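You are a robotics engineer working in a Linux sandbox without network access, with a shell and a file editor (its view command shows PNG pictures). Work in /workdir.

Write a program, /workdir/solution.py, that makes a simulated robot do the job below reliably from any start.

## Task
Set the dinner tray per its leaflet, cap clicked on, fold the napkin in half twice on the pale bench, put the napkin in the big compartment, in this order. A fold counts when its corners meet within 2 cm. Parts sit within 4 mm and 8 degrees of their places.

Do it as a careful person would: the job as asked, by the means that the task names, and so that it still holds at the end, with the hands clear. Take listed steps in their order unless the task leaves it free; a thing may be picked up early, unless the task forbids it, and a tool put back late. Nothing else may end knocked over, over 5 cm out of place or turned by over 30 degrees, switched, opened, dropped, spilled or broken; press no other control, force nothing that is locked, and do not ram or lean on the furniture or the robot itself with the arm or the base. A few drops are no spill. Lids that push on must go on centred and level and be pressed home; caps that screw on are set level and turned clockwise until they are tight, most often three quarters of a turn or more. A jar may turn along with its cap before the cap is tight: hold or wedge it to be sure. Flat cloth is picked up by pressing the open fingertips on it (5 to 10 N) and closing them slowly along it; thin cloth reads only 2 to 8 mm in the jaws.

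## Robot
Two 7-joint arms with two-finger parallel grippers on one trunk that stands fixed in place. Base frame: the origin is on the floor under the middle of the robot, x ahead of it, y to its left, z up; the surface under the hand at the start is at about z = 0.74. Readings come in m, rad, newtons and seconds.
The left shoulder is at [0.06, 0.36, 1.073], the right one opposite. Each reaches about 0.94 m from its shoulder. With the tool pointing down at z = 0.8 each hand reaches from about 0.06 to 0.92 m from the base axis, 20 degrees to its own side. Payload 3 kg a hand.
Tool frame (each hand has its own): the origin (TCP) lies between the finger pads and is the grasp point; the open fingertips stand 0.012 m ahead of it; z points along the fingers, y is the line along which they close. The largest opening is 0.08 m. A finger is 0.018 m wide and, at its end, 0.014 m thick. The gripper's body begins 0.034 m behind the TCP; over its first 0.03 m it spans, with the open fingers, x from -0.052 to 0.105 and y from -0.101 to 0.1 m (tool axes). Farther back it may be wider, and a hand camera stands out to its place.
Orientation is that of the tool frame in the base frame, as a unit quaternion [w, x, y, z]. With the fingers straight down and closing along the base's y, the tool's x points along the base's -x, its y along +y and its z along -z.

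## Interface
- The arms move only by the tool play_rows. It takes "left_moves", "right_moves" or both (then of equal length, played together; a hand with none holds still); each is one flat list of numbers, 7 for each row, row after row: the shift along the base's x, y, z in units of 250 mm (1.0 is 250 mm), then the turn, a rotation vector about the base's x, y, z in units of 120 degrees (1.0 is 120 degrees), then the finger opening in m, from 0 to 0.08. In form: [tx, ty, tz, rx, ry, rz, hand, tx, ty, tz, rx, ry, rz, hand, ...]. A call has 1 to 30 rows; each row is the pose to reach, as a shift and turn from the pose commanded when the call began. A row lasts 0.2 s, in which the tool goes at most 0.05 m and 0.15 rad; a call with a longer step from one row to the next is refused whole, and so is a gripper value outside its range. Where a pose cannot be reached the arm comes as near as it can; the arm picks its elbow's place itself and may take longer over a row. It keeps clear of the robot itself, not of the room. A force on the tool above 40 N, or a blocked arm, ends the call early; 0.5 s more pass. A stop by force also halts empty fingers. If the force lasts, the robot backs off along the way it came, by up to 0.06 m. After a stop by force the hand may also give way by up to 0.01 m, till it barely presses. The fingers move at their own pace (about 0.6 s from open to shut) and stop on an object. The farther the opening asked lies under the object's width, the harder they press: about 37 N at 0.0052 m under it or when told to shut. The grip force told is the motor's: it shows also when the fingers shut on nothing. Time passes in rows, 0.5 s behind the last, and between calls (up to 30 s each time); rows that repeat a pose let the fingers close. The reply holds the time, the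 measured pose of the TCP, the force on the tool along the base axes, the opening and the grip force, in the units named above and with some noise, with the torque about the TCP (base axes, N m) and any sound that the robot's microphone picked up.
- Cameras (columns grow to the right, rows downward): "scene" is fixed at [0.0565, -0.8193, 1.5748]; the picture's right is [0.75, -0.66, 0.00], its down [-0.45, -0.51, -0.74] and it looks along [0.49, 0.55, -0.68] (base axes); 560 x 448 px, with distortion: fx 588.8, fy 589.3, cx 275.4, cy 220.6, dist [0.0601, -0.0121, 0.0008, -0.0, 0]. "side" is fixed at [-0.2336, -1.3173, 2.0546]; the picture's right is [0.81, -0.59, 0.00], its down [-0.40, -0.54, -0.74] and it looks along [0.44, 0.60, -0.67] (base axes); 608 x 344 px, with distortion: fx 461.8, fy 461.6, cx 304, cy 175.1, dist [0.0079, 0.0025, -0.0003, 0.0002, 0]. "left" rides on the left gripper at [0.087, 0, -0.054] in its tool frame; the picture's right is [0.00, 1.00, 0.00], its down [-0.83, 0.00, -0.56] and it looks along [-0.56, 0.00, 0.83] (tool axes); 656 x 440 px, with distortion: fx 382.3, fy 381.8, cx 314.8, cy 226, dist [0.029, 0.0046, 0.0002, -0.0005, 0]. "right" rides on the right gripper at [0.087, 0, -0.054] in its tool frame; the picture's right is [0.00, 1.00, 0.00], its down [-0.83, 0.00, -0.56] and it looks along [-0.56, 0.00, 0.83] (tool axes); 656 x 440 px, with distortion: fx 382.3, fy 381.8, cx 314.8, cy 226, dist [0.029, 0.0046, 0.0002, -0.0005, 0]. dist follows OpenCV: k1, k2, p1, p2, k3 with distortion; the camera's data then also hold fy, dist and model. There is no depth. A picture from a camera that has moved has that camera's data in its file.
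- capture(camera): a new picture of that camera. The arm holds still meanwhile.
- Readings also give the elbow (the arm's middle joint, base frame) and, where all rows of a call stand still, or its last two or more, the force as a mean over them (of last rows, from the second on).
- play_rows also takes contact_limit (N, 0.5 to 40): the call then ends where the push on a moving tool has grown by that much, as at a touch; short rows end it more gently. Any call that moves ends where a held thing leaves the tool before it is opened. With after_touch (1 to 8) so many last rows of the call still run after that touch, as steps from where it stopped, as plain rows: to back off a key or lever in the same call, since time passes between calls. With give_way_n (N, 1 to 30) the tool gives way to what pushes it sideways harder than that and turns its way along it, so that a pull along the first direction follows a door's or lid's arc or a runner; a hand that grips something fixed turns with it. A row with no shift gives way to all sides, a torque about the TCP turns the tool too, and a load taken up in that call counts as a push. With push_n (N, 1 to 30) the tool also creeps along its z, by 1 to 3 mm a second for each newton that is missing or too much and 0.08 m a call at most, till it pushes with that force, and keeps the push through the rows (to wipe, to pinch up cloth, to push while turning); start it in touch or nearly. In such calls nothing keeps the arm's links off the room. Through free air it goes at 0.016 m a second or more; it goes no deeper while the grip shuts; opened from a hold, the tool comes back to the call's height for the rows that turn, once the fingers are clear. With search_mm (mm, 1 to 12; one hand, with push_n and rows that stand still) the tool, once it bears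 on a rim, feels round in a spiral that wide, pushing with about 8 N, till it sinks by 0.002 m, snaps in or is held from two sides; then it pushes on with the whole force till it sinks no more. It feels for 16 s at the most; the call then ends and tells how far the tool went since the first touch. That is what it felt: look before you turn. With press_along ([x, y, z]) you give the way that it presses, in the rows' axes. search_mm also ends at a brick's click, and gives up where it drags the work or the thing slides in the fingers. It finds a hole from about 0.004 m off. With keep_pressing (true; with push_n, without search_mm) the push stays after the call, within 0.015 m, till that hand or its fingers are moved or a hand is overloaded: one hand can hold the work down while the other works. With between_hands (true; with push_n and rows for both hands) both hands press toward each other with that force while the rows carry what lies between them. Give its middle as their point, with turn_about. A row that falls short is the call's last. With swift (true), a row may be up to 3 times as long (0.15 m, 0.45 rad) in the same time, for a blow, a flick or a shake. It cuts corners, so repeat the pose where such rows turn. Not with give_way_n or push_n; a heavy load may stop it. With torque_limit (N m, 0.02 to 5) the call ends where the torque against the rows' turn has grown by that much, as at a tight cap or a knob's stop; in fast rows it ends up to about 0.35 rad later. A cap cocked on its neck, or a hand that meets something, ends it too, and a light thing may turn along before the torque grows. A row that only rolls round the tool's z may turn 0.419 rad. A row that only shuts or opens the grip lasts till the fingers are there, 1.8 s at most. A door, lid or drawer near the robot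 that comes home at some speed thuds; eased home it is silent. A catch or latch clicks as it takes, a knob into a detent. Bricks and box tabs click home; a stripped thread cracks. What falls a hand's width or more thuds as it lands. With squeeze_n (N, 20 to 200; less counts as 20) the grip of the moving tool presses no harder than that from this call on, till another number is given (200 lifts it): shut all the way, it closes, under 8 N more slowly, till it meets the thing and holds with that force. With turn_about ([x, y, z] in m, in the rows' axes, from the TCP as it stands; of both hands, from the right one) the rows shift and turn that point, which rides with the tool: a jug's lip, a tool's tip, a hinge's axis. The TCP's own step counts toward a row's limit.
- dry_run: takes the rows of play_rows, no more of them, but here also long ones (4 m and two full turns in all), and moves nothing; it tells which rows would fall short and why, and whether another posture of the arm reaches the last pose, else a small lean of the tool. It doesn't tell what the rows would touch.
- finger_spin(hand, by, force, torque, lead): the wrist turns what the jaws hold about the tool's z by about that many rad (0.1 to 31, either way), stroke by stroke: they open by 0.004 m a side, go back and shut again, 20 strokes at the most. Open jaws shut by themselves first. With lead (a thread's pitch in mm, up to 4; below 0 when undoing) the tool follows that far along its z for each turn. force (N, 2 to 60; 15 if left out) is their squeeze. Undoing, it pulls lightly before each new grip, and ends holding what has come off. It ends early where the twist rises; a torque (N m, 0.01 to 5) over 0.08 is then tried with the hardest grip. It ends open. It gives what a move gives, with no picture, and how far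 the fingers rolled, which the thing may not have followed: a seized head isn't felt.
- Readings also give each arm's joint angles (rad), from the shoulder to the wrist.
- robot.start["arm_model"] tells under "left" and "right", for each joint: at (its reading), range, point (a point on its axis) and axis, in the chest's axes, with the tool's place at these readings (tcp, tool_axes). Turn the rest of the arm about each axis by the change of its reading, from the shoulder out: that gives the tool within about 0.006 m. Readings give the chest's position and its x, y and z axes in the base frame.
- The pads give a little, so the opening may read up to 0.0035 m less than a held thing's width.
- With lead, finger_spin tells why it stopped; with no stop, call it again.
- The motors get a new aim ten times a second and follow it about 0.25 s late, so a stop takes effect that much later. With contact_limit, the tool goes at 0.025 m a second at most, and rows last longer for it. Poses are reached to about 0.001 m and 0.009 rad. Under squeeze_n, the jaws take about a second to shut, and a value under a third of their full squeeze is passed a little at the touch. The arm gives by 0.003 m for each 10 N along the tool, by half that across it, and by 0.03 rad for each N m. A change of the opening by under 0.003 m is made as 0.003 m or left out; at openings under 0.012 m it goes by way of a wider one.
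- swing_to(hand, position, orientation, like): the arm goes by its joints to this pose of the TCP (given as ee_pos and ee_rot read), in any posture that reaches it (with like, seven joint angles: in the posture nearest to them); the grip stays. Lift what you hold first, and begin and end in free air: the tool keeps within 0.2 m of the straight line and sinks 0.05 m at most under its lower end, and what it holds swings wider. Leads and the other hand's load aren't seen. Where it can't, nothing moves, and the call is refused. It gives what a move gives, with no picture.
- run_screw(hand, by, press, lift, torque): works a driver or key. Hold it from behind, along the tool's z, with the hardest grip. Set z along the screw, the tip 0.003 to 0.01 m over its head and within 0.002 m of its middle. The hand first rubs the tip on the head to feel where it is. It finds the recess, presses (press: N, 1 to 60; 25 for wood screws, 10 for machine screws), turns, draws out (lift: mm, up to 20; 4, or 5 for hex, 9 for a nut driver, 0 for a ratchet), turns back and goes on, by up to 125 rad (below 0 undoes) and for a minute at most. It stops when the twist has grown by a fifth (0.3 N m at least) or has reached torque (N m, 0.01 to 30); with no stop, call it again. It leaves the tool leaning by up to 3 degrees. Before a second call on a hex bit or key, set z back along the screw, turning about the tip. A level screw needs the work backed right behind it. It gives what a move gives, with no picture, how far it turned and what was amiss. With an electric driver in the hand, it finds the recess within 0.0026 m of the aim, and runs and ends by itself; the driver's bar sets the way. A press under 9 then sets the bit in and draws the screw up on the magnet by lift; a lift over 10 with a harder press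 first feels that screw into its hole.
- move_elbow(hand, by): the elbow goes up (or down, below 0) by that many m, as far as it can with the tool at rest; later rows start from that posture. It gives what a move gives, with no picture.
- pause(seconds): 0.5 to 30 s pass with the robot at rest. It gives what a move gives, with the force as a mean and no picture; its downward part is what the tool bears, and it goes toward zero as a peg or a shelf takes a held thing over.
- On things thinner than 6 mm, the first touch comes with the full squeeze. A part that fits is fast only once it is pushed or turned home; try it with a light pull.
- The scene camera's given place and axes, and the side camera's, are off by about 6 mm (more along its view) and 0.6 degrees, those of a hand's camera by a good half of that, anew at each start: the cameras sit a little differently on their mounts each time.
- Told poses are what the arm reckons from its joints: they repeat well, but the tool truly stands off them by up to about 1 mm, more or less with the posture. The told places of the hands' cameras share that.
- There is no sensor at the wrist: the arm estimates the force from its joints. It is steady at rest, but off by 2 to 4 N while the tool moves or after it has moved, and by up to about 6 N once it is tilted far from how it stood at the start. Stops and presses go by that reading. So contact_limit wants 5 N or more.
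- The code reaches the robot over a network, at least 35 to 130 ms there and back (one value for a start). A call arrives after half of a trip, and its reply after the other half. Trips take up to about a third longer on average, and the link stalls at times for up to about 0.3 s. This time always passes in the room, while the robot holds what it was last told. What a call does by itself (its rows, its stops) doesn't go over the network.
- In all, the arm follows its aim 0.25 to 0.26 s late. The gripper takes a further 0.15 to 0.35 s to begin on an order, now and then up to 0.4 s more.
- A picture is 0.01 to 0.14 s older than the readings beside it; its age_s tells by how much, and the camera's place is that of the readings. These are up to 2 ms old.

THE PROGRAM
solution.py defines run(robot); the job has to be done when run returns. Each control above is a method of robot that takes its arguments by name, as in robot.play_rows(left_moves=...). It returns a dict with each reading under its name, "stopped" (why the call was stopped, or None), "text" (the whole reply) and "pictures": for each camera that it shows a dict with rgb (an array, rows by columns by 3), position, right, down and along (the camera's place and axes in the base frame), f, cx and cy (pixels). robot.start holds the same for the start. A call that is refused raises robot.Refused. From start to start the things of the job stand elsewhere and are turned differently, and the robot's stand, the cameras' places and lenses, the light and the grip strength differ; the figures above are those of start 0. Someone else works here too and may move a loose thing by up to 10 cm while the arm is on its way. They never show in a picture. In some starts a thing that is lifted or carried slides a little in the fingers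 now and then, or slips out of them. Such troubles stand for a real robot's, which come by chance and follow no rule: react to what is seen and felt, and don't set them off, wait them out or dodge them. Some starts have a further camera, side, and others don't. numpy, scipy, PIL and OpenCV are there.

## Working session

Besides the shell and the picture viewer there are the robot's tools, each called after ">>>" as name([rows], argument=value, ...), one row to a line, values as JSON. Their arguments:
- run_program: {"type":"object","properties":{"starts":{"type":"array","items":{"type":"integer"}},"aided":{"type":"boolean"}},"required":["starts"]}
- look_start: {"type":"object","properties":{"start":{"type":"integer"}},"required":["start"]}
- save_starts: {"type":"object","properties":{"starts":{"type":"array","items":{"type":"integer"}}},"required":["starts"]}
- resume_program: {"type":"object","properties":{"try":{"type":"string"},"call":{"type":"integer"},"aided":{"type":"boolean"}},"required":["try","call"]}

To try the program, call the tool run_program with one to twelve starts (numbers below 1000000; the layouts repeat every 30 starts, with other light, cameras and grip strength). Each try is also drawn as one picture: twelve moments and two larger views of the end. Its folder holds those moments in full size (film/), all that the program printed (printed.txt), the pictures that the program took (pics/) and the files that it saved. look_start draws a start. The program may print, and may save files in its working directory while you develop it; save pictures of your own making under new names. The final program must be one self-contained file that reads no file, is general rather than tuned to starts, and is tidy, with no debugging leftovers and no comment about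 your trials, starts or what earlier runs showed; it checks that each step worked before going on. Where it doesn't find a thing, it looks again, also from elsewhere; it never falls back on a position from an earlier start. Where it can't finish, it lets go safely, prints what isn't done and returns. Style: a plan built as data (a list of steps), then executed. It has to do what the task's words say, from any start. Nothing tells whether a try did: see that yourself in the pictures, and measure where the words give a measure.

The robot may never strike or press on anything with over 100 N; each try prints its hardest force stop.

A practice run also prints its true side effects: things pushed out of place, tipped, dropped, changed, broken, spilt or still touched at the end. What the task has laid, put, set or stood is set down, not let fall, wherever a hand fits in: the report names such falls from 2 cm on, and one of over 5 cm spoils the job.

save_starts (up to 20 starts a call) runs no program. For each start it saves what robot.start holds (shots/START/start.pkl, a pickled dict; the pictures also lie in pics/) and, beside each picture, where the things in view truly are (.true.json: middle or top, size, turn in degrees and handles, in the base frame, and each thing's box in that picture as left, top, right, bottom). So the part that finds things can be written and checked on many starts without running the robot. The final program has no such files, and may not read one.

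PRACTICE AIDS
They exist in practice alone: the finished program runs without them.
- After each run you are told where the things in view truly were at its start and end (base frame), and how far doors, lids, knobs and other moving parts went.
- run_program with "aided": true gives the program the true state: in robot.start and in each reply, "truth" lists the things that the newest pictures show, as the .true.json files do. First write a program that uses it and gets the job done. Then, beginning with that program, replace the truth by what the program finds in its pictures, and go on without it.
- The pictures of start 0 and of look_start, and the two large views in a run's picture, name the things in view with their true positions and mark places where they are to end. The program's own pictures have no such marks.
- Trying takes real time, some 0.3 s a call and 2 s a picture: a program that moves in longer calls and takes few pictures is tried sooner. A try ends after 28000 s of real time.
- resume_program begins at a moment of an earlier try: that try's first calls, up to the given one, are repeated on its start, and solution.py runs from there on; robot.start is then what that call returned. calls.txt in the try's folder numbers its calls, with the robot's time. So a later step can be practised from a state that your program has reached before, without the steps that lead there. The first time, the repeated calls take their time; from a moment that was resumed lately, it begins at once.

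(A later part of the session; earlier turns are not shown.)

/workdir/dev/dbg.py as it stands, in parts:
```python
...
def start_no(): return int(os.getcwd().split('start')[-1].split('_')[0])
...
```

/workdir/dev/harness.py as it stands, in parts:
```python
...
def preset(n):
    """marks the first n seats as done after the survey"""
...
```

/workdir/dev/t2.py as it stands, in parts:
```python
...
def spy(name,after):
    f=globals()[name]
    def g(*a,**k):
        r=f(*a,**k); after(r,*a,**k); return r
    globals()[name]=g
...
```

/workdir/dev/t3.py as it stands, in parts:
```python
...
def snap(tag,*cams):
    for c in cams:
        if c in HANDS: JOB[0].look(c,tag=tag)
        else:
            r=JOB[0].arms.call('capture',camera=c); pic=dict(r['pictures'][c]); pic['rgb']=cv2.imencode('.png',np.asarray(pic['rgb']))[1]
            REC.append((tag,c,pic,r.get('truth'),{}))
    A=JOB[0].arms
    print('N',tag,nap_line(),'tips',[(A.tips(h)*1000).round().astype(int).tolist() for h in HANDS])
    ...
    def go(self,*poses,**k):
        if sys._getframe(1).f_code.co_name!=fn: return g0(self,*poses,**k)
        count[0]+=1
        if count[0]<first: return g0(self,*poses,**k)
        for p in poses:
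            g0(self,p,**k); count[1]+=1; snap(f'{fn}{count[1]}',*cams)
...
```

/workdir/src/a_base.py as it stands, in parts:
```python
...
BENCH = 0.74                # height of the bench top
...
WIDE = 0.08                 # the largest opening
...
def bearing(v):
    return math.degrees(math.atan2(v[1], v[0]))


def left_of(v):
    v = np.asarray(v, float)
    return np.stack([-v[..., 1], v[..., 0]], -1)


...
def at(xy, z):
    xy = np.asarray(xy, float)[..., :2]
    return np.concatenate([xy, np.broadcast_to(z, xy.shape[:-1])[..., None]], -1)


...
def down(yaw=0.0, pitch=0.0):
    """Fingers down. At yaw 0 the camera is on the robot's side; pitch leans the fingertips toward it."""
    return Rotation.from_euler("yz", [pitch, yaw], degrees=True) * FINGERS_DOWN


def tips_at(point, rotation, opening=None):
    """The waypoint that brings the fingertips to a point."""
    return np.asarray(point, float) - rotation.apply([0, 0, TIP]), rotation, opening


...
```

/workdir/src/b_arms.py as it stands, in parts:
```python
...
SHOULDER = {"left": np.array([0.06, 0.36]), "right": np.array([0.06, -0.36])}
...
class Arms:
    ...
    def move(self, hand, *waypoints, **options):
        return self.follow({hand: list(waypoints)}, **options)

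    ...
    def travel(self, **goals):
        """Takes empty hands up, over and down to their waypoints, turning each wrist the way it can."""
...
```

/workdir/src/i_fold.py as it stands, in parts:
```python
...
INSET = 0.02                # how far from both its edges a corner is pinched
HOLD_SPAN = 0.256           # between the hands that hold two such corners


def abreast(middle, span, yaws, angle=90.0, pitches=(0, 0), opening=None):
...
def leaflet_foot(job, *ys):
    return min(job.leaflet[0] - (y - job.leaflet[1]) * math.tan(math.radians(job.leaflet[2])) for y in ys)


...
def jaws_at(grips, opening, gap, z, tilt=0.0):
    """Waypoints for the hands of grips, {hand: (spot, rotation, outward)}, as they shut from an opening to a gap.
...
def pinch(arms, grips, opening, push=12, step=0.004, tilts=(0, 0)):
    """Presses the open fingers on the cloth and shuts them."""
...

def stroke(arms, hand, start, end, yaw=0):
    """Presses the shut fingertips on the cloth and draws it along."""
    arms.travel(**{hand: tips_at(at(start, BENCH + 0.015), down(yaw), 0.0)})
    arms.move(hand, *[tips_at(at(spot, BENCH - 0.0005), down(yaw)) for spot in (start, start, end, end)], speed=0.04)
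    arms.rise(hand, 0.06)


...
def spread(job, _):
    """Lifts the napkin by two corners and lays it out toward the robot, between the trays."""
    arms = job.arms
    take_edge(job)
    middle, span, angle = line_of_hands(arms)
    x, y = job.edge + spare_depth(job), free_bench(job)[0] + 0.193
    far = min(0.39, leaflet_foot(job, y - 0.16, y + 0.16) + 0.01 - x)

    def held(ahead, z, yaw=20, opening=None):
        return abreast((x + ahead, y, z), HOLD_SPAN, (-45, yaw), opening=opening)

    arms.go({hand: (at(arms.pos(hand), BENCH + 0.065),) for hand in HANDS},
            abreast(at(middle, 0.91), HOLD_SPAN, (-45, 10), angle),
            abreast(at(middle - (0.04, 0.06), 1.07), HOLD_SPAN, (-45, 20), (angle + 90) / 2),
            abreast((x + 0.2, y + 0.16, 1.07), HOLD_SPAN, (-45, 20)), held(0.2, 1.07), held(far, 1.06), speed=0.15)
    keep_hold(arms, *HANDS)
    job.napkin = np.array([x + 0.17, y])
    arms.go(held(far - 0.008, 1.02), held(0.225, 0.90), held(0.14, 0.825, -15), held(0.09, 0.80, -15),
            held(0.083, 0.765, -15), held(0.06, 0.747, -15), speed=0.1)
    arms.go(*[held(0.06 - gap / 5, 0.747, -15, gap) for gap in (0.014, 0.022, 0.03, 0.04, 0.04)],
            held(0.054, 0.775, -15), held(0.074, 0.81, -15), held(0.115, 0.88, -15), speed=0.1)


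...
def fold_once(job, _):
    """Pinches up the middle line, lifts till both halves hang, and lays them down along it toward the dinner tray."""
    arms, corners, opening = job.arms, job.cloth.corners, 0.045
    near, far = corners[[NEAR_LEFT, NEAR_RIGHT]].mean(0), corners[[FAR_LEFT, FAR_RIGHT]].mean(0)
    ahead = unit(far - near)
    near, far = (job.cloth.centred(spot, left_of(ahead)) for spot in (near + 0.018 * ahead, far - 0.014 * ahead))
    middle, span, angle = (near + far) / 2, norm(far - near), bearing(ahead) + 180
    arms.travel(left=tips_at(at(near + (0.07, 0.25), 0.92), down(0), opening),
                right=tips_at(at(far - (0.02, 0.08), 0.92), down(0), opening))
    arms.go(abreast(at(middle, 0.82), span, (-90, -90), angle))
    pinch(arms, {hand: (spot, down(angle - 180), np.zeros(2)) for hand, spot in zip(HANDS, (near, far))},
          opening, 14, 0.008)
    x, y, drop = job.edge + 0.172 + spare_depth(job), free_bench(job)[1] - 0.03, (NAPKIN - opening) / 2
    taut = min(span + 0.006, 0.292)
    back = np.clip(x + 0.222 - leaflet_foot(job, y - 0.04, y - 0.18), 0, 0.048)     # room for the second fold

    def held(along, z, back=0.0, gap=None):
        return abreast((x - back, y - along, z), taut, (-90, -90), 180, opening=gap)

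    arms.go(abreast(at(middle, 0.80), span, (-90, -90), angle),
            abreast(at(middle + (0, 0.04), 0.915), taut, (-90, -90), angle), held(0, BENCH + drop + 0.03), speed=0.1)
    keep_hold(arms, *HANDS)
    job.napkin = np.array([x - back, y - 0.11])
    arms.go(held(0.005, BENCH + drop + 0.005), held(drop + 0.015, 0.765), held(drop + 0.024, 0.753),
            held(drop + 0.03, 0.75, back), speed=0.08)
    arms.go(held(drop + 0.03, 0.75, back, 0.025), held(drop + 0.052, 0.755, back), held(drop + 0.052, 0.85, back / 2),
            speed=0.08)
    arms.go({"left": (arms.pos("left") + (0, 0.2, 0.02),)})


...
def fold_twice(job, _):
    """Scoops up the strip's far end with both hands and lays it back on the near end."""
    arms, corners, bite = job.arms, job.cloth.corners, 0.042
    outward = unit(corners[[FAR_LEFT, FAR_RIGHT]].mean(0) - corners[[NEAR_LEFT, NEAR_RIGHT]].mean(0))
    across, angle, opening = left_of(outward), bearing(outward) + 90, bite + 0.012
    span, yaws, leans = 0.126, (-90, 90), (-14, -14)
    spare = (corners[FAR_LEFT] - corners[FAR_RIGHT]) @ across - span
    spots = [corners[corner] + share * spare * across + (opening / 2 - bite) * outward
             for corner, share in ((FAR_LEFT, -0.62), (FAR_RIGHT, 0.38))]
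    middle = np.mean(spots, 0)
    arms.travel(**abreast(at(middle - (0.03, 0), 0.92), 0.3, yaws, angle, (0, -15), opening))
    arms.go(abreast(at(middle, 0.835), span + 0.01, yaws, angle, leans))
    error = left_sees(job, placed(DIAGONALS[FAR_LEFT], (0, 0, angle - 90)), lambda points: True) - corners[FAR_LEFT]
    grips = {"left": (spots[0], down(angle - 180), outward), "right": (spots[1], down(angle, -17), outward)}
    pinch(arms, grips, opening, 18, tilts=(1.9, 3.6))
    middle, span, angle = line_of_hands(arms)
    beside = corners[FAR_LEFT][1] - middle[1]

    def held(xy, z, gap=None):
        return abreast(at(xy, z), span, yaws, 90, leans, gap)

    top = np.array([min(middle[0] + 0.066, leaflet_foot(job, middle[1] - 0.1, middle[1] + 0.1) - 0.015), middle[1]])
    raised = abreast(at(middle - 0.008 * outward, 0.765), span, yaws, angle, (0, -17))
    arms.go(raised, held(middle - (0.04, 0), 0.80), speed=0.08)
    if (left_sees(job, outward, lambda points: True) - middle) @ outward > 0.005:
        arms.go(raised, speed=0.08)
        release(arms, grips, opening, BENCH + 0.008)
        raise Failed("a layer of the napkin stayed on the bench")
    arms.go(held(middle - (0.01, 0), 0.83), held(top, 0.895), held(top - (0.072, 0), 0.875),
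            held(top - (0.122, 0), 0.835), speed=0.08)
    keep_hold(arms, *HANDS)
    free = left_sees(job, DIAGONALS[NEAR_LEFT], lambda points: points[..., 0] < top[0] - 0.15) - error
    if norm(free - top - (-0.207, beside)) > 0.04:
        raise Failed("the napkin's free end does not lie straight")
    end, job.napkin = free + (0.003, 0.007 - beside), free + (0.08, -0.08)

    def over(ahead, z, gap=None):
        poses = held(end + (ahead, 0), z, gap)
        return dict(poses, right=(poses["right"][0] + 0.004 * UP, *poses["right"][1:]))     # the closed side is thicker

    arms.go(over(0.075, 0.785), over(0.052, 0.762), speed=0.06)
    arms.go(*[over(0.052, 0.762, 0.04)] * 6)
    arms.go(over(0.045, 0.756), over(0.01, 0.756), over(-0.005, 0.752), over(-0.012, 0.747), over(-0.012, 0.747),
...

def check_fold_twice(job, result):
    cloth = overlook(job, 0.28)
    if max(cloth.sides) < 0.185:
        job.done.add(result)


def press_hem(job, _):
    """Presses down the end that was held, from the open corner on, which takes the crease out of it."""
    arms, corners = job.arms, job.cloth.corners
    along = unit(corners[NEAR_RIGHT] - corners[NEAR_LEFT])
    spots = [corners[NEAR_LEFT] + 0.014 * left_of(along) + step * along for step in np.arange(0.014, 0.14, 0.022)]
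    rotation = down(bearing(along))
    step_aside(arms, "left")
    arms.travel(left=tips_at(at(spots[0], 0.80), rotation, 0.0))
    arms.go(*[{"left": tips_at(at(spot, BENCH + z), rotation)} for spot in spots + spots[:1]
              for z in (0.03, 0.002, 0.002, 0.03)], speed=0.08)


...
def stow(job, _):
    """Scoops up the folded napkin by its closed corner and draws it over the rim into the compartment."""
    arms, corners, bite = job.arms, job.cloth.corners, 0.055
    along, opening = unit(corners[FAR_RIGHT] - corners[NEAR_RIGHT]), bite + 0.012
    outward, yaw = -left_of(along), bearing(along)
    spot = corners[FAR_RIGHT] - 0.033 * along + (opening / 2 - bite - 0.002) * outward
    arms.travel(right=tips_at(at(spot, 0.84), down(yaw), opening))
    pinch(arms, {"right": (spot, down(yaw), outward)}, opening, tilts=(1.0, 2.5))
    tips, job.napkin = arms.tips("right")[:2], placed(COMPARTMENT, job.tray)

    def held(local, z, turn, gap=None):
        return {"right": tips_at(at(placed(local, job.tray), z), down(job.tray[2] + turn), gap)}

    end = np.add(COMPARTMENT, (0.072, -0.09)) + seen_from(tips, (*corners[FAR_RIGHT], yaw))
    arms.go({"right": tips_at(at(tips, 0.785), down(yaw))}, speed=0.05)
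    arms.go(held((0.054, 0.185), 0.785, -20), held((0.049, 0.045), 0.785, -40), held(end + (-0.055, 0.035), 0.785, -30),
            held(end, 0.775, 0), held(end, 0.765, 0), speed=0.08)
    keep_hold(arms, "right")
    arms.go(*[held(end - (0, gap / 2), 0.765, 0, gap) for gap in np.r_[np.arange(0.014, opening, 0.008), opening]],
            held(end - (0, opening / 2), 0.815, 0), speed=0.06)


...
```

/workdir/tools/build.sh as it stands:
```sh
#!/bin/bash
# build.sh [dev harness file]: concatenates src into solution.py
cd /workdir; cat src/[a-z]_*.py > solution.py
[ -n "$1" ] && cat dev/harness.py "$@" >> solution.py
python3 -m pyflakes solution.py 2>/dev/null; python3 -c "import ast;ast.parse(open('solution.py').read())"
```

```bash
cd /workdir && python3 - <<'E'
p='src/i_fold.py'; s=open(p).read()
s=s.replace("HOLD_SPAN = 0.256           # between the hands that hold two such corners\n","HOLD_SPAN = 0.256           # between the hands that hold two such corners\nEND_BITE, END_PUSH, END_TILTS, STOW_BITE = 0.05, 14, (1.5, 3.2), 0.05\n")
s=s.replace("    far = min(0.39, leaflet_foot(job, y - 0.16, y + 0.16) + 0.01 - x)\n",
"""    reach = SHOULDER["left"][0] + math.sqrt(0.77 ** 2 - (SHOULDER["left"][1] - y - HOLD_SPAN / 2) ** 2)
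    far = min(reach, leaflet_foot(job, y - 0.16, y + 0.16) + 0.01) - x
""")
s=s.replace("back = np.clip(x + 0.222 - leaflet_foot(job, y - 0.04, y - 0.18), 0, 0.048)","back = np.clip(x + 0.239 - leaflet_foot(job, y - 0.04, y - 0.18), 0, 0.058)")
s=s.replace("arms, corners, bite = job.arms, job.cloth.corners, 0.042","arms, corners, bite = job.arms, job.cloth.corners, END_BITE")
s=s.replace("pinch(arms, grips, opening, 18, tilts=(1.9, 3.6))","pinch(arms, grips, opening, END_PUSH, tilts=END_TILTS)")
s=s.replace("span, yaws, angle, (0, -17))\n","span, yaws, angle, (-7, -17))\n")
s=s.replace("arms, corners, bite = job.arms, job.cloth.corners, 0.055","arms, corners, bite = job.arms, job.cloth.corners, STOW_BITE")
a=s.index("    end, job.napkin = free + (0.003"); b=s.index("def check_fold_twice")
s=s[:a]+'''    end, job.napkin = free + (0, 0.002 - beside), free + (0.08, -0.08)

    def over(ahead, z, gap=None):
        return held(end + (ahead, 0), z, gap)

    arms.go(over(0.073, 0.795), over(0.058, 0.775), speed=0.06)
    arms.go(*[over(0.058, 0.775, 0.05)] * 4)
    arms.go(over(0.078, 0.795), over(0.084, 0.795, 0.0), over(0.084, 0.775), over(0.084, 0.751), over(0.034, 0.751),
            over(0.03, 0.77), speed=0.06)
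    arms.go(over(0.03, 0.83, 0.05), speed=0.1)


'''+s[b:]
s=s.replace('''def stroke(arms,''','''def iron(arms, hand, end, outward, yaw):
    """Holds the cloth down with one finger while the other, as the jaws open, smooths it out as far as this spot."""
    grips, first = {hand: (end - outward * WIDE / 2, down(yaw), outward)}, 0.016
    arms.go(*[jaws_at(grips, WIDE, first, BENCH + z, -1.5) for z in (0.04, 0.008)], speed=0.08)
    gaps = np.r_[[first] * 5, np.arange(first, WIDE, 0.006), WIDE, WIDE]
    arms.move(hand, *[jaws_at(grips, WIDE, gap, BENCH + 0.008, -1.5)[hand] for gap in gaps], push_n=10, press_along=[0, 0, -1])
    arms.go(jaws_at(grips, WIDE, WIDE, BENCH + 0.04), speed=0.08)


def stroke(arms,''')
s=s.replace('''    arms.travel(left=tips_at(at(spots[0], 0.80), rotation, 0.0))
    arms.go(*[{"left": tips_at(at(spot, BENCH + z), rotation)} for''','''    arms.travel(left=tips_at(at(spots[0], 0.80), rotation, 0.016))
    for spot in spots[2::-2]:
        iron(arms, "left", spot - 0.02 * left_of(along), -left_of(along), bearing(along))
    arms.go(*[{"left": tips_at(at(spot, BENCH + z), rotation, 0.0)} for''')
open(p,'w').write(s)
E
cat > dev/x.py <<'E'
preset(7)
END_BITE,STOW_BITE=[(0.049,0.048),(0.054,0.055),(0.054,0.048),(0.049,0.055)][start_no()%4]
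spy('survey',lambda r,job: print('V',END_BITE,STOW_BITE))
spy('iron',lambda r,*a: snap('iron','left'))
E
tools/build.sh dev/t2.py dev/t3.py dev/x.py
```

```text
(no output)
```

>>> run_program(starts=[32,42,50,54,41,43,44,45,51,52,53,55], aided=true)

```text
start 32: the program ran to its end; ended at 286 s after 122 calls; force stops 0; side effects: none; picture: runs/107_start32/film.png
truly, at the start (base frame, m): tea cup middle [0.449, 0.182, 0.78], turned -95.0 degrees; dipping dish middle [0.442, 0.1, 0.757], turned -95.0 degrees; vinegar flask middle [0.435, 0.024, 0.779], turned -95.0 degrees; tea cup lid middle [0.523, 0.135, 0.758], turned -95.0 degrees; walnut chopstick middle [0.353, 0.11, 0.759], turned -95.0 degrees; walnut chopstick middle [0.387, 0.107, 0.759], turned -95.0 degrees; flask cap middle [0.515, 0.045, 0.754], turned -95.0 degrees; napkin middle [0.672, 0.265, 0.757], its own corners [[0.613, 0.327, 0.741], [0.594, 0.187, 0.741], [0.751, 0.199, 0.741], [0.734, 0.344, 0.741]], 25% lying open; pale bench top [0.696, -0.25, 0.74], turned -90.0 degrees; big compartment top [0.576, -0.525, 0.745], turned -90.0 degrees; dinner tray leaflet middle [0.768, -0.142, 0.873], turned -82.0 degrees; grey prep tray middle [0.445, 0.102, 0.748], turned -95.0 degrees; dinner tray middle [0.521, -0.525, 0.748], turned -90.0 degrees; bamboo peg middle [0.509, 0.525, 0.791], turned -90.0 degrees; bamboo peg middle [0.465, 0.525, 0.791], turned -90.0 degrees; bamboo peg middle [0.553, 0.525, 0.791], turned -90.0 degrees
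truly, at the end (base frame, m): tea cup middle [0.449, 0.182, 0.78], turned -95.0 degrees; dipping dish middle [0.442, 0.1, 0.757], turned -95.0 degrees; vinegar flask middle [0.435, 0.024, 0.779], turned -95.0 degrees; tea cup lid middle [0.523, 0.135, 0.758], turned -95.0 degrees; walnut chopstick middle [0.353, 0.11, 0.759], turned -95.0 degrees; walnut chopstick middle [0.387, 0.107, 0.759], turned -95.0 degrees; flask cap middle [0.515, 0.045, 0.754], turned -95.0 degrees; napkin middle [0.578, -0.532, 0.752], its own corners [[0.491, -0.461, 0.746], [0.498, -0.464, 0.746], [0.503, -0.462, 0.754], [0.501, -0.461, 0.754]], 24% lying open; pale bench top [0.696, -0.25, 0.74], turned -90.0 degrees; big compartment top [0.576, -0.525, 0.745], turned -90.0 degrees; dinner tray middle [0.521, -0.525, 0.748], turned -90.0 degrees; bamboo peg middle [0.465, 0.525, 0.791], turned -90.0 degrees; bamboo peg middle [0.509, 0.525, 0.791], turned -90.0 degrees; bamboo peg middle [0.465, 0.57, 0.791], turned -90.0 degrees; bamboo peg middle [0.553, 0.525, 0.791], turned -90.0 degrees; bamboo peg middle [0.509, 0.57, 0.791], turned -90.0 degrees

start 42: the program ran to its end; ended at 291 s after 121 calls; force stops 0; side effects: none; picture: runs/107_start42/film.png
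truly, at the start (base frame, m): tea cup middle [0.441, 0.177, 0.78], turned -93.0 degrees; dipping dish middle [0.438, 0.095, 0.757], turned -93.0 degrees; vinegar flask middle [0.434, 0.019, 0.779], turned -93.0 degrees; tea cup lid middle [0.517, 0.133, 0.758], turned -93.0 degrees; walnut chopstick middle [0.349, 0.101, 0.759], turned -93.0 degrees; walnut chopstick middle [0.383, 0.099, 0.759], turned -93.0 degrees; flask cap middle [0.513, 0.043, 0.754], turned -93.0 degrees; napkin middle [0.672, 0.264, 0.757], its own corners [[0.613, 0.327, 0.741], [0.594, 0.187, 0.741], [0.751, 0.198, 0.741], [0.734, 0.344, 0.741]], 25% lying open; pale bench top [0.696, -0.25, 0.74], turned -90.0 degrees; big compartment top [0.576, -0.525, 0.745], turned -90.0 degrees; dinner tray leaflet middle [0.748, -0.129, 0.873], turned -89.0 degrees; dinner tray middle [0.521, -0.525, 0.748], turned -90.0 degrees; grey prep tray middle [0.441, 0.097, 0.748], turned -93.0 degrees; bamboo peg middle [0.597, 0.525, 0.791], turned -90.0 degrees; bamboo peg middle [0.553, 0.525, 0.791], turned -90.0 degrees; bamboo peg middle [0.509, 0.525, 0.791], turned -90.0 degrees
truly, at the end (base frame, m): tea cup middle [0.441, 0.177, 0.78], turned -93.0 degrees; dipping dish middle [0.438, 0.095, 0.757], turned -93.0 degrees; vinegar flask middle [0.367, -0.006, 0.763], turned 87.0 degrees; tea cup lid middle [0.517, 0.133, 0.758], turned -93.0 degrees; walnut chopstick middle [0.344, 0.102, 0.759], turned -99.0 degrees; walnut chopstick middle [0.375, 0.092, 0.775], turned -112.0 degrees; flask cap middle [0.513, 0.043, 0.754], turned -93.0 degrees; napkin middle [0.456, -0.153, 0.744], its own corners [[0.398, -0.073, 0.741], [0.403, -0.084, 0.741], [0.372, -0.08, 0.742], [0.372, -0.064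, 0.743]], 30% lying open; pale bench top [0.696, -0.25, 0.74], turned -90.0 degrees; big compartment top [0.576, -0.525, 0.745], turned -90.0 degrees; dinner tray leaflet middle [0.748, -0.129, 0.873], turned -89.0 degrees; bamboo peg middle [0.465, 0.525, 0.791], turned -90.0 degrees; bamboo peg middle [0.509, 0.525, 0.791], turned -90.0 degrees; bamboo peg middle [0.553, 0.525, 0.791], turned -90.0 degrees; grey prep tray middle [0.441, 0.097, 0.748], turned -93.0 degrees; bamboo peg middle [0.597, 0.525, 0.791], turned -90.0 degrees

start 50: the program ran to its end; ended at 277 s after 121 calls; force stops 0; side effects: none; picture: runs/107_start50/film.png
truly, at the start (base frame, m): tea cup middle [0.495, 0.222, 0.78], turned -86.0 degrees; dipping dish middle [0.5, 0.14, 0.757], turned -86.0 degrees; vinegar flask middle [0.505, 0.064, 0.779], turned -86.0 degrees; tea cup lid middle [0.576, 0.187, 0.758], turned -86.0 degrees; walnut chopstick middle [0.411, 0.137, 0.759], turned -86.0 degrees; walnut chopstick middle [0.445, 0.139, 0.759], turned -86.0 degrees; flask cap middle [0.581, 0.097, 0.754], turned -86.0 degrees; napkin middle [0.722, 0.315, 0.757], its own corners [[0.663, 0.377, 0.741], [0.644, 0.237, 0.741], [0.801, 0.249, 0.741], [0.784, 0.394, 0.741]], 25% lying open; pale bench top [0.746, -0.2, 0.74], turned -90.0 degrees; big compartment top [0.626, -0.475, 0.745], turned -90.0 degrees; grey prep tray middle [0.503, 0.142, 0.748], turned -86.0 degrees; dinner tray leaflet middle [0.927, -0.195, 0.873], turned -108.0 degrees; bamboo peg middle [0.515, 0.575, 0.791], turned -90.0 degrees; bamboo peg middle [0.559, 0.575, 0.791], turned -90.0 degrees; bamboo peg middle [0.603, 0.575, 0.791], turned -90.0 degrees; bamboo peg middle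 [0.647, 0.575, 0.791], turned -90.0 degrees
truly, at the end (base frame, m): tea cup middle [0.495, 0.222, 0.78], turned -86.0 degrees; dipping dish middle [0.5, 0.14, 0.757], turned -86.0 degrees; vinegar flask middle [0.505, 0.064, 0.779], turned -86.0 degrees; tea cup lid middle [0.576, 0.187, 0.758], turned -86.0 degrees; walnut chopstick middle [0.411, 0.137, 0.759], turned -86.0 degrees; walnut chopstick middle [0.445, 0.139, 0.759], turned -86.0 degrees; flask cap middle [0.581, 0.097, 0.754], turned -86.0 degrees; napkin middle [0.624, -0.484, 0.752], its own corners [[0.556, -0.408, 0.747], [0.564, -0.418, 0.746], [0.536, -0.41, 0.754], [0.539, -0.405, 0.754]], 27% lying open; pale bench top [0.746, -0.2, 0.74], turned -90.0 degrees; big compartment top [0.626, -0.475, 0.745], turned -90.0 degrees; dinner tray middle [0.571, -0.475, 0.748], turned -90.0 degrees; bamboo peg middle [0.515, 0.575, 0.791], turned -90.0 degrees; bamboo peg middle [0.559, 0.575, 0.791], turned -90.0 degrees; bamboo peg middle [0.515, 0.62, 0.791], turned -90.0 degrees; bamboo peg middle [0.603, 0.575, 0.791], turned -90.0 degrees; bamboo peg middle [0.559, 0.62, 0.791], turned -90.0 degrees

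start 54: the program ran to its end; ended at 298 s after 120 calls; force stops 0; side effects: none; picture: runs/107_start54/film.png
truly, at the start (base frame, m): tea cup middle [0.443, 0.167, 0.78], turned -86.0 degrees; dipping dish middle [0.449, 0.085, 0.757], turned -86.0 degrees; vinegar flask middle [0.455, 0.009, 0.779], turned -86.0 degrees; tea cup lid middle [0.524, 0.132, 0.758], turned -86.0 degrees; walnut chopstick middle [0.36, 0.08, 0.759], turned -86.0 degrees; walnut chopstick middle [0.394, 0.083, 0.759], turned -86.0 degrees; flask cap middle [0.531, 0.043, 0.754], turned -86.0 degrees; napkin middle [0.672, 0.265, 0.757], its own corners [[0.613, 0.327, 0.741], [0.594, 0.187, 0.741], [0.751, 0.199, 0.741], [0.734, 0.344, 0.741]], 25% lying open; pale bench top [0.696, -0.25, 0.74], turned -90.0 degrees; big compartment top [0.576, -0.525, 0.745], turned -90.0 degrees; grey prep tray middle [0.452, 0.087, 0.748], turned -86.0 degrees; dinner tray leaflet middle [0.863, -0.259, 0.873], turned -83.0 degrees; bamboo peg middle [0.509, 0.525, 0.791], turned -90.0 degrees; bamboo peg middle [0.553, 0.525, 0.791], turned -90.0 degrees; bamboo peg middle [0.465, 0.525, 0.791], turned -90.0 degrees; bamboo peg middle [0.597, 0.525, 0.791], turned -90.0 degrees
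truly, at the end (base frame, m): tea cup middle [0.443, 0.167, 0.78], turned -86.0 degrees; dipping dish middle [0.449, 0.085, 0.757], turned -86.0 degrees; vinegar flask middle [0.455, 0.009, 0.779], turned -86.0 degrees; tea cup lid middle [0.524, 0.132, 0.758], turned -86.0 degrees; walnut chopstick middle [0.36, 0.08, 0.759], turned -86.0 degrees; walnut chopstick middle [0.394, 0.083, 0.759], turned -86.0 degrees; flask cap middle [0.531, 0.043, 0.754], turned -86.0 degrees; napkin middle [0.581, -0.525, 0.749], its own corners [[0.523, -0.442, 0.747], [0.525, -0.444, 0.746], [0.522, -0.438, 0.751], [0.513, -0.43, 0.747]], 28% lying open; pale bench top [0.696, -0.25, 0.74], turned -90.0 degrees; big compartment top [0.576, -0.525, 0.745], turned -90.0 degrees; dinner tray middle [0.521, -0.525, 0.748], turned -90.0 degrees; bamboo peg middle [0.465, 0.57, 0.791], turned -90.0 degrees; peg block middle [0.531, 0.548, 0.749], turned -90.0 degrees; dinner tray leaflet middle [0.863, -0.259, 0.873], turned -83.0 degrees

start 41: the program ran to its end; ended at 212 s after 93 calls; force stops 0; side effects: none; picture: runs/107_start41/film.png
truly, at the start (base frame, m): tea cup middle [0.459, 0.198, 0.78], turned -90.0 degrees; dipping dish middle [0.46, 0.116, 0.757], turned -90.0 degrees; vinegar flask middle [0.46, 0.04, 0.779], turned -90.0 degrees; tea cup lid middle [0.537, 0.158, 0.758], turned -90.0 degrees; walnut chopstick middle [0.371, 0.117, 0.759], turned -90.0 degrees; walnut chopstick middle [0.405, 0.117, 0.759], turned -90.0 degrees; flask cap middle [0.538, 0.068, 0.754], turned -90.0 degrees; napkin middle [0.672, 0.264, 0.757], its own corners [[0.613, 0.327, 0.741], [0.594, 0.187, 0.741], [0.751, 0.198, 0.741], [0.734, 0.344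, 0.741]], 25% lying open; pale bench top [0.696, -0.25, 0.74], turned -90.0 degrees; big compartment top [0.576, -0.525, 0.745], turned -90.0 degrees; bamboo peg middle [0.597, 0.525, 0.791], turned -90.0 degrees; bamboo peg middle [0.553, 0.525, 0.791], turned -90.0 degrees; bamboo peg middle [0.509, 0.525, 0.791], turned -90.0 degrees; bamboo peg middle [0.465, 0.525, 0.791], turned -90.0 degrees; bamboo peg middle [0.597, 0.57, 0.791], turned -90.0 degrees; bamboo peg middle [0.553, 0.57, 0.791], turned -90.0 degrees
truly, at the end (base frame, m): tea cup middle [0.459, 0.198, 0.78], turned -90.0 degrees; dipping dish middle [0.46, 0.116, 0.757], turned -90.0 degrees; vinegar flask middle [0.46, 0.04, 0.779], turned -90.0 degrees; tea cup lid middle [0.537, 0.158, 0.758], turned -90.0 degrees; walnut chopstick middle [0.371, 0.117, 0.759], turned -90.0 degrees; walnut chopstick middle [0.405, 0.117, 0.759], turned -90.0 degrees; flask cap middle [0.538, 0.068, 0.754], turned -90.0 degrees; napkin middle [0.462, -0.226, 0.744], its own corners [[0.313, -0.1, 0.741], [0.32, -0.383, 0.741], [0.635, -0.337, 0.741], [0.587, -0.057, 0.741]], 86% lying open; pale bench top [0.696, -0.25, 0.74], turned -90.0 degrees; big compartment top [0.576, -0.525, 0.745], turned -90.0 degrees; bamboo peg middle [0.465, 0.525, 0.791], turned -90.0 degrees; bamboo peg middle [0.509, 0.525, 0.791], turned -90.0 degrees; bamboo peg middle [0.465, 0.57, 0.791], turned -90.0 degrees; bamboo peg middle [0.553, 0.525, 0.791], turned -90.0 degrees; bamboo peg middle [0.509, 0.57, 0.791], turned -90.0 degrees; bamboo peg middle [0.553, 0.57, 0.791], turned -90.0 degrees

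start 43: the program ran to its end; ended at 295 s after 117 calls; force stops 0; side effects: none; picture: runs/107_start43/film.png
truly, at the start (base frame, m): tea cup middle [0.452, 0.189, 0.78], turned -95.0 degrees; dipping dish middle [0.445, 0.107, 0.757], turned -95.0 degrees; vinegar flask middle [0.438, 0.031, 0.779], turned -95.0 degrees; tea cup lid middle [0.526, 0.142, 0.758], turned -95.0 degrees; walnut chopstick middle [0.356, 0.117, 0.759], turned -95.0 degrees; walnut chopstick middle [0.39, 0.114, 0.759], turned -95.0 degrees; flask cap middle [0.518, 0.053, 0.754], turned -95.0 degrees; napkin middle [0.672, 0.265, 0.757], its own corners [[0.613, 0.327, 0.741], [0.594, 0.187, 0.741], [0.751, 0.199, 0.741], [0.734, 0.344, 0.741]], 25% lying open; pale bench top [0.696, -0.25, 0.74], turned -90.0 degrees; big compartment top [0.576, -0.525, 0.745], turned -90.0 degrees; dinner tray leaflet middle [0.849, -0.197, 0.873], turned -102.0 degrees; bamboo peg middle [0.597, 0.525, 0.791], turned -90.0 degrees; bamboo peg middle [0.553, 0.525, 0.791], turned -90.0 degrees; bamboo peg middle [0.509, 0.525, 0.791], turned -90.0 degrees; chopstick cup middle [0.686, 0.548, 0.79], turned -90.0 degrees; bamboo peg middle [0.597, 0.57, 0.791], turned -90.0 degrees
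truly, at the end (base frame, m): tea cup middle [0.452, 0.189, 0.78], turned -95.0 degrees; dipping dish middle [0.445, 0.107, 0.757], turned -95.0 degrees; vinegar flask middle [0.438, 0.031, 0.779], turned -95.0 degrees; tea cup lid middle [0.526, 0.142, 0.758], turned -95.0 degrees; walnut chopstick middle [0.356, 0.117, 0.759], turned -95.0 degrees; walnut chopstick middle [0.39, 0.114, 0.759], turned -95.0 degrees; flask cap middle [0.518, 0.053, 0.754], turned -95.0 degrees; napkin middle [0.586, -0.535, 0.752], its own corners [[0.508, -0.464, 0.746], [0.511, -0.472, 0.746], [0.603, -0.467, 0.75], [0.536, -0.479, 0.749]], 24% lying open; pale bench top [0.696, -0.25, 0.74], turned -90.0 degrees; big compartment top [0.576, -0.525, 0.745], turned -90.0 degrees; dinner tray middle [0.521, -0.525, 0.748], turned -90.0 degrees; bamboo peg middle [0.465, 0.525, 0.791], turned -90.0 degrees; bamboo peg middle [0.509, 0.525, 0.791], turned -90.0 degrees; bamboo peg middle [0.465, 0.57, 0.791], turned -90.0 degrees; bamboo peg middle [0.553, 0.525, 0.791], turned -90.0 degrees; bamboo peg middle [0.509, 0.57, 0.791], turned -90.0 degrees

start 44: the program ran to its end; ended at 126 s after 60 calls; force stops 0; side effects: none; picture: runs/107_start44/film.png
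truly, at the start (base frame, m): tea cup middle [0.455, 0.172, 0.78], turned -91.0 degrees; dipping dish middle [0.453, 0.09, 0.757], turned -91.0 degrees; vinegar flask middle [0.451, 0.014, 0.779], turned -91.0 degrees; tea cup lid middle [0.532, 0.13, 0.758], turned -91.0 degrees; walnut chopstick middle [0.364, 0.095, 0.759], turned -91.0 degrees; walnut chopstick middle [0.398, 0.094, 0.759], turned -91.0 degrees; flask cap middle [0.53, 0.041, 0.754], turned -91.0 degrees; napkin middle [0.672, 0.264, 0.757], its own corners [[0.613, 0.327, 0.741], [0.594, 0.187, 0.741], [0.751, 0.198, 0.741], [0.734, 0.344, 0.741]], 25% lying open; pale bench top [0.696, -0.25, 0.74], turned -90.0 degrees; big compartment top [0.576, -0.525, 0.745], turned -90.0 degrees; bamboo peg middle [0.509, 0.525, 0.791], turned -90.0 degrees; bamboo peg middle [0.553, 0.525, 0.791], turned -90.0 degrees; bamboo peg middle [0.465, 0.525, 0.791], turned -90.0 degrees; grey prep tray middle [0.456, 0.092, 0.748], turned -91.0 degrees; bamboo peg middle [0.597, 0.525, 0.791], turned -90.0 degrees; dinner tray leaflet middle [0.82, -0.354, 0.873], turned -93.0 degrees
truly, at the end (base frame, m): tea cup middle [0.455, 0.172, 0.78], turned -91.0 degrees; dipping dish middle [0.453, 0.09, 0.757], turned -91.0 degrees; vinegar flask middle [0.451, 0.014, 0.779], turned -91.0 degrees; tea cup lid middle [0.532, 0.13, 0.758], turned -91.0 degrees; walnut chopstick middle [0.364, 0.095, 0.759], turned -91.0 degrees; walnut chopstick middle [0.398, 0.094, 0.759], turned -91.0 degrees; flask cap middle [0.53, 0.041, 0.754], turned -91.0 degrees; napkin middle [0.489, -0.221, 0.744], its own corners [[0.361, -0.055, 0.741], [0.343, -0.348, 0.743], [0.61, -0.265, 0.742], [0.64, -0.072, 0.741]],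 78% lying open; pale bench top [0.696, -0.25, 0.74], turned -90.0 degrees; big compartment top [0.576, -0.525, 0.745], turned -90.0 degrees; bamboo peg middle [0.465, 0.525, 0.791], turned -90.0 degrees; bamboo peg middle [0.509, 0.525, 0.791], turned -90.0 degrees; bamboo peg middle [0.465, 0.57, 0.791], turned -90.0 degrees; bamboo peg middle [0.553, 0.525, 0.791], turned -90.0 degrees; bamboo peg middle [0.509, 0.57, 0.791], turned -90.0 degrees; bamboo peg middle [0.553, 0.57, 0.791], turned -90.0 degrees

start 45: the program ran to its end; ended at 330 s after 144 calls; force stops 0; side effects: none; picture: runs/107_start45/film.png
truly, at the start (base frame, m): tea cup middle [0.445, 0.176, 0.78], turned -92.0 degrees; dipping dish middle [0.442, 0.094, 0.757], turned -92.0 degrees; vinegar flask middle [0.439, 0.019, 0.779], turned -92.0 degrees; tea cup lid middle [0.522, 0.133, 0.758], turned -92.0 degrees; walnut chopstick middle [0.353, 0.1, 0.759], turned -92.0 degrees; walnut chopstick middle [0.387, 0.099, 0.759], turned -92.0 degrees; flask cap middle [0.518, 0.043, 0.754], turned -92.0 degrees; napkin middle [0.672, 0.265, 0.757], its own corners [[0.613, 0.327, 0.741], [0.594, 0.187, 0.741], [0.751, 0.199, 0.741], [0.734, 0.344, 0.741]], 25% lying open; pale bench top [0.696, -0.25, 0.74], turned -90.0 degrees; big compartment top [0.576, -0.525, 0.745], turned -90.0 degrees; bamboo peg middle [0.509, 0.525, 0.791], turned -90.0 degrees; bamboo peg middle [0.553, 0.525, 0.791], turned -90.0 degrees; bamboo peg middle [0.465, 0.525, 0.791], turned -90.0 degrees; bamboo peg middle [0.597, 0.525, 0.791], turned -90.0 degrees; dinner tray leaflet middle [0.828, -0.206, 0.873], turned -87.0 degrees; grey prep tray middle [0.445, 0.096, 0.748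], turned -92.0 degrees
truly, at the end (base frame, m): tea cup middle [0.445, 0.176, 0.78], turned -92.0 degrees; dipping dish middle [0.442, 0.094, 0.757], turned -92.0 degrees; vinegar flask middle [0.439, 0.019, 0.779], turned -92.0 degrees; tea cup lid middle [0.522, 0.133, 0.758], turned -92.0 degrees; walnut chopstick middle [0.353, 0.1, 0.759], turned -92.0 degrees; walnut chopstick middle [0.387, 0.099, 0.759], turned -92.0 degrees; flask cap middle [0.518, 0.043, 0.754], turned -92.0 degrees; napkin middle [0.59, -0.532, 0.754], its own corners [[0.552, -0.441, 0.748], [0.557, -0.439, 0.747], [0.599, -0.482, 0.75], [0.532, -0.479, 0.747]], 22% lying open; pale bench top [0.696, -0.25, 0.74], turned -90.0 degrees; big compartment top [0.576, -0.525, 0.745], turned -90.0 degrees; dinner tray middle [0.521, -0.525, 0.748], turned -90.0 degrees; bamboo peg middle [0.465, 0.525, 0.791], turned -90.0 degrees; bamboo peg middle [0.509, 0.525, 0.791], turned -90.0 degrees; bamboo peg middle [0.465, 0.57, 0.791], turned -90.0 degrees; bamboo peg middle [0.553, 0.525, 0.791], turned -90.0 degrees; bamboo peg middle [0.509, 0.57, 0.791], turned -90.0 degrees

start 51: the program ran to its end; ended at 174 s after 105 calls; force stops 0; side effects: none; picture: runs/107_start51/film.png
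truly, at the start (base frame, m): tea cup middle [0.455, 0.18, 0.78], turned -96.0 degrees; dipping dish middle [0.446, 0.098, 0.757], turned -96.0 degrees; vinegar flask middle [0.438, 0.023, 0.779], turned -96.0 degrees; tea cup lid middle [0.529, 0.132, 0.758], turned -96.0 degrees; walnut chopstick middle [0.358, 0.11, 0.759], turned -96.0 degrees; walnut chopstick middle [0.392, 0.106, 0.759], turned -96.0 degrees; flask cap middle [0.519, 0.042, 0.754], turned -96.0 degrees; napkin middle [0.672, 0.265, 0.757], its own corners [[0.613, 0.327, 0.741], [0.594, 0.187, 0.741], [0.751, 0.199, 0.741], [0.734, 0.344, 0.741]], 25% lying open; pale bench top [0.696, -0.25, 0.74], turned -90.0 degrees; big compartment top [0.576, -0.525, 0.745], turned -90.0 degrees; dinner tray leaflet middle [0.814, -0.276, 0.873], turned -89.0 degrees; grey prep tray middle [0.45, 0.1, 0.748], turned -96.0 degrees; bamboo peg middle [0.553, 0.525, 0.791], turned -90.0 degrees; bamboo peg middle [0.509, 0.525, 0.791], turned -90.0 degrees; bamboo peg middle [0.597, 0.525, 0.791], turned -90.0 degrees; bamboo peg middle [0.465, 0.525, 0.791], turned -90.0 degrees
truly, at the end (base frame, m): tea cup middle [0.455, 0.18, 0.78], turned -96.0 degrees; dipping dish middle [0.446, 0.098, 0.757], turned -96.0 degrees; vinegar flask middle [0.438, 0.023, 0.779], turned -96.0 degrees; tea cup lid middle [0.529, 0.132, 0.758], turned -96.0 degrees; walnut chopstick middle [0.358, 0.11, 0.759], turned -96.0 degrees; walnut chopstick middle [0.392, 0.106, 0.759], turned -96.0 degrees; flask cap middle [0.519, 0.042, 0.754], turned -96.0 degrees; napkin middle [0.502, -0.205, 0.742], its own corners [[0.343, -0.055, 0.741], [0.348, -0.352, 0.741], [0.665, -0.351, 0.741], [0.635, -0.031, 0.741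]], 95% lying open; pale bench top [0.696, -0.25, 0.74], turned -90.0 degrees; big compartment top [0.576, -0.525, 0.745], turned -90.0 degrees; bamboo peg middle [0.465, 0.525, 0.791], turned -90.0 degrees; bamboo peg middle [0.509, 0.525, 0.791], turned -90.0 degrees; bamboo peg middle [0.465, 0.57, 0.791], turned -90.0 degrees; bamboo peg middle [0.553, 0.525, 0.791], turned -90.0 degrees; bamboo peg middle [0.509, 0.57, 0.791], turned -90.0 degrees; bamboo peg middle [0.553, 0.57, 0.791], turned -90.0 degrees

start 52: the program ran to its end; ended at 283 s after 118 calls; force stops 0; side effects: none; picture: runs/107_start52/film.png
truly, at the start (base frame, m): tea cup middle [0.436, 0.185, 0.78], turned -90.0 degrees; dipping dish middle [0.435, 0.103, 0.757], turned -90.0 degrees; vinegar flask middle [0.434, 0.027, 0.779], turned -90.0 degrees; tea cup lid middle [0.513, 0.144, 0.758], turned -90.0 degrees; walnut chopstick middle [0.346, 0.105, 0.759], turned -90.0 degrees; walnut chopstick middle [0.38, 0.105, 0.759], turned -90.0 degrees; flask cap middle [0.513, 0.054, 0.754], turned -90.0 degrees; napkin middle [0.672, 0.265, 0.757], its own corners [[0.613, 0.327, 0.741], [0.594, 0.187, 0.741], [0.751, 0.199, 0.741], [0.734, 0.344, 0.741]], 25% lying open; pale bench top [0.696, -0.25, 0.74], turned -90.0 degrees; big compartment top [0.576, -0.525, 0.745], turned -90.0 degrees; grey prep tray middle [0.438, 0.105, 0.748], turned -90.0 degrees; bamboo peg middle [0.553, 0.525, 0.791], turned -90.0 degrees; bamboo peg middle [0.597, 0.525, 0.791], turned -90.0 degrees; bamboo peg middle [0.509, 0.525, 0.791], turned -90.0 degrees; dinner tray middle [0.521, -0.525, 0.748], turned -90.0 degrees; bamboo peg middle [0.465, 0.525, 0.791], turned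 -90.0 degrees
truly, at the end (base frame, m): tea cup middle [0.436, 0.185, 0.78], turned -90.0 degrees; dipping dish middle [0.435, 0.103, 0.757], turned -90.0 degrees; vinegar flask middle [0.434, 0.027, 0.779], turned -90.0 degrees; tea cup lid middle [0.513, 0.144, 0.758], turned -90.0 degrees; walnut chopstick middle [0.346, 0.105, 0.759], turned -90.0 degrees; walnut chopstick middle [0.38, 0.105, 0.759], turned -90.0 degrees; flask cap middle [0.513, 0.054, 0.754], turned -90.0 degrees; napkin middle [0.572, -0.532, 0.749], its own corners [[0.495, -0.455, 0.746], [0.502, -0.461, 0.745], [0.498, -0.453, 0.753], [0.491, -0.45, 0.753]], 27% lying open; pale bench top [0.696, -0.25, 0.74], turned -90.0 degrees; big compartment top [0.576, -0.525, 0.745], turned -90.0 degrees; dinner tray middle [0.521, -0.525, 0.748], turned -90.0 degrees; bamboo peg middle [0.509, 0.525, 0.791], turned -90.0 degrees; bamboo peg middle [0.553, 0.525, 0.791], turned -90.0 degrees; bamboo peg middle [0.509, 0.57, 0.791], turned -90.0 degrees; bamboo peg middle [0.553, 0.57, 0.791], turned -90.0 degrees; bamboo peg middle [0.597, 0.525, 0.791], turned -90.0 degrees

start 53: the program ran to its end; ended at 285 s after 118 calls; force stops 0; side effects: none; picture: runs/107_start53/film.png
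truly, at the start (base frame, m): tea cup middle [0.437, 0.182, 0.78], turned -88.0 degrees; dipping dish middle [0.44, 0.1, 0.757], turned -88.0 degrees; vinegar flask middle [0.442, 0.024, 0.779], turned -88.0 degrees; tea cup lid middle [0.516, 0.144, 0.758], turned -88.0 degrees; walnut chopstick middle [0.351, 0.099, 0.759], turned -88.0 degrees; walnut chopstick middle [0.385, 0.1, 0.759], turned -88.0 degrees; flask cap middle [0.519, 0.054, 0.754], turned -88.0 degrees; napkin middle [0.672, 0.265, 0.757], its own corners [[0.613, 0.327, 0.741], [0.594, 0.187, 0.741], [0.751, 0.199, 0.741], [0.734, 0.344, 0.741]], 25% lying open; pale bench top [0.696, -0.25, 0.74], turned -90.0 degrees; big compartment top [0.576, -0.525, 0.745], turned -90.0 degrees; grey prep tray middle [0.443, 0.102, 0.748], turned -88.0 degrees; dinner tray leaflet middle [0.871, -0.22, 0.873], turned -102.0 degrees; dinner tray middle [0.521, -0.525, 0.748], turned -90.0 degrees; bamboo peg middle [0.553, 0.525, 0.791], turned -90.0 degrees; bamboo peg middle [0.597, 0.525, 0.791], turned -90.0 degrees; bamboo peg middle [0.509, 0.525, 0.791], turned -90.0 degrees
truly, at the end (base frame, m): tea cup middle [0.437, 0.182, 0.78], turned -88.0 degrees; dipping dish middle [0.44, 0.1, 0.757], turned -88.0 degrees; vinegar flask middle [0.442, 0.024, 0.779], turned -88.0 degrees; tea cup lid middle [0.516, 0.144, 0.758], turned -88.0 degrees; walnut chopstick middle [0.351, 0.099, 0.759], turned -88.0 degrees; walnut chopstick middle [0.385, 0.1, 0.759], turned -88.0 degrees; flask cap middle [0.519, 0.054, 0.754], turned -88.0 degrees; napkin middle [0.587, -0.526, 0.755], its own corners [[0.513, -0.455, 0.746], [0.518, -0.456, 0.746], [0.599, -0.466, 0.75], [0.59, -0.451, 0.753]],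 20% lying open; pale bench top [0.696, -0.25, 0.74], turned -90.0 degrees; big compartment top [0.576, -0.525, 0.745], turned -90.0 degrees; dinner tray middle [0.521, -0.525, 0.748], turned -90.0 degrees; bamboo peg middle [0.465, 0.525, 0.791], turned -90.0 degrees; bamboo peg middle [0.509, 0.525, 0.791], turned -90.0 degrees; bamboo peg middle [0.465, 0.57, 0.791], turned -90.0 degrees; bamboo peg middle [0.553, 0.525, 0.791], turned -90.0 degrees; bamboo peg middle [0.509, 0.57, 0.791], turned -90.0 degrees

start 55: the program ran to its end; ended at 284 s after 117 calls; force stops 0; side effects: none; picture: runs/107_start55/film.png
truly, at the start (base frame, m): tea cup middle [0.455, 0.18, 0.78], turned -90.0 degrees; dipping dish middle [0.455, 0.098, 0.757], turned -90.0 degrees; vinegar flask middle [0.455, 0.022, 0.779], turned -90.0 degrees; tea cup lid middle [0.533, 0.14, 0.758], turned -90.0 degrees; walnut chopstick middle [0.366, 0.1, 0.759], turned -90.0 degrees; walnut chopstick middle [0.4, 0.1, 0.759], turned -90.0 degrees; flask cap middle [0.533, 0.05, 0.754], turned -90.0 degrees; napkin middle [0.672, 0.265, 0.757], its own corners [[0.613, 0.327, 0.741], [0.594, 0.187, 0.741], [0.751, 0.199, 0.741], [0.734, 0.344, 0.741]], 25% lying open; pale bench top [0.696, -0.25, 0.74], turned -90.0 degrees; big compartment top [0.576, -0.525, 0.745], turned -90.0 degrees; dinner tray leaflet middle [0.85, -0.202, 0.873], turned -101.0 degrees; grey prep tray middle [0.458, 0.1, 0.748], turned -90.0 degrees; bamboo peg middle [0.553, 0.525, 0.791], turned -90.0 degrees; bamboo peg middle [0.509, 0.525, 0.791], turned -90.0 degrees
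truly, at the end (base frame, m): tea cup middle [0.455, 0.18, 0.78], turned -90.0 degrees; dipping dish middle [0.455, 0.098, 0.757], turned -90.0 degrees; vinegar flask middle [0.455, 0.022, 0.779], turned -90.0 degrees; tea cup lid middle [0.533, 0.14, 0.758], turned -90.0 degrees; walnut chopstick middle [0.366, 0.1, 0.759], turned -90.0 degrees; walnut chopstick middle [0.4, 0.1, 0.759], turned -90.0 degrees; flask cap middle [0.533, 0.05, 0.754], turned -90.0 degrees; napkin middle [0.573, -0.526, 0.75], its own corners [[0.501, -0.447, 0.747], [0.508, -0.452, 0.745], [0.5, -0.44, 0.751], [0.5, -0.437, 0.75]], 27% lying open; pale bench top [0.696, -0.25, 0.74], turned -90.0 degrees; big compartment top [0.576, -0.525, 0.745], turned -90.0 degrees; dinner tray middle [0.521, -0.525, 0.748], turned -90.0 degrees; bamboo peg middle [0.465, 0.525, 0.791], turned -90.0 degrees; bamboo peg middle [0.509, 0.525, 0.791], turned -90.0 degrees; bamboo peg middle [0.465, 0.57, 0.791], turned -90.0 degrees; bamboo peg middle [0.553, 0.525, 0.791], turned -90.0 degrees; bamboo peg middle [0.509, 0.57, 0.791], turned -90.0 degrees
```

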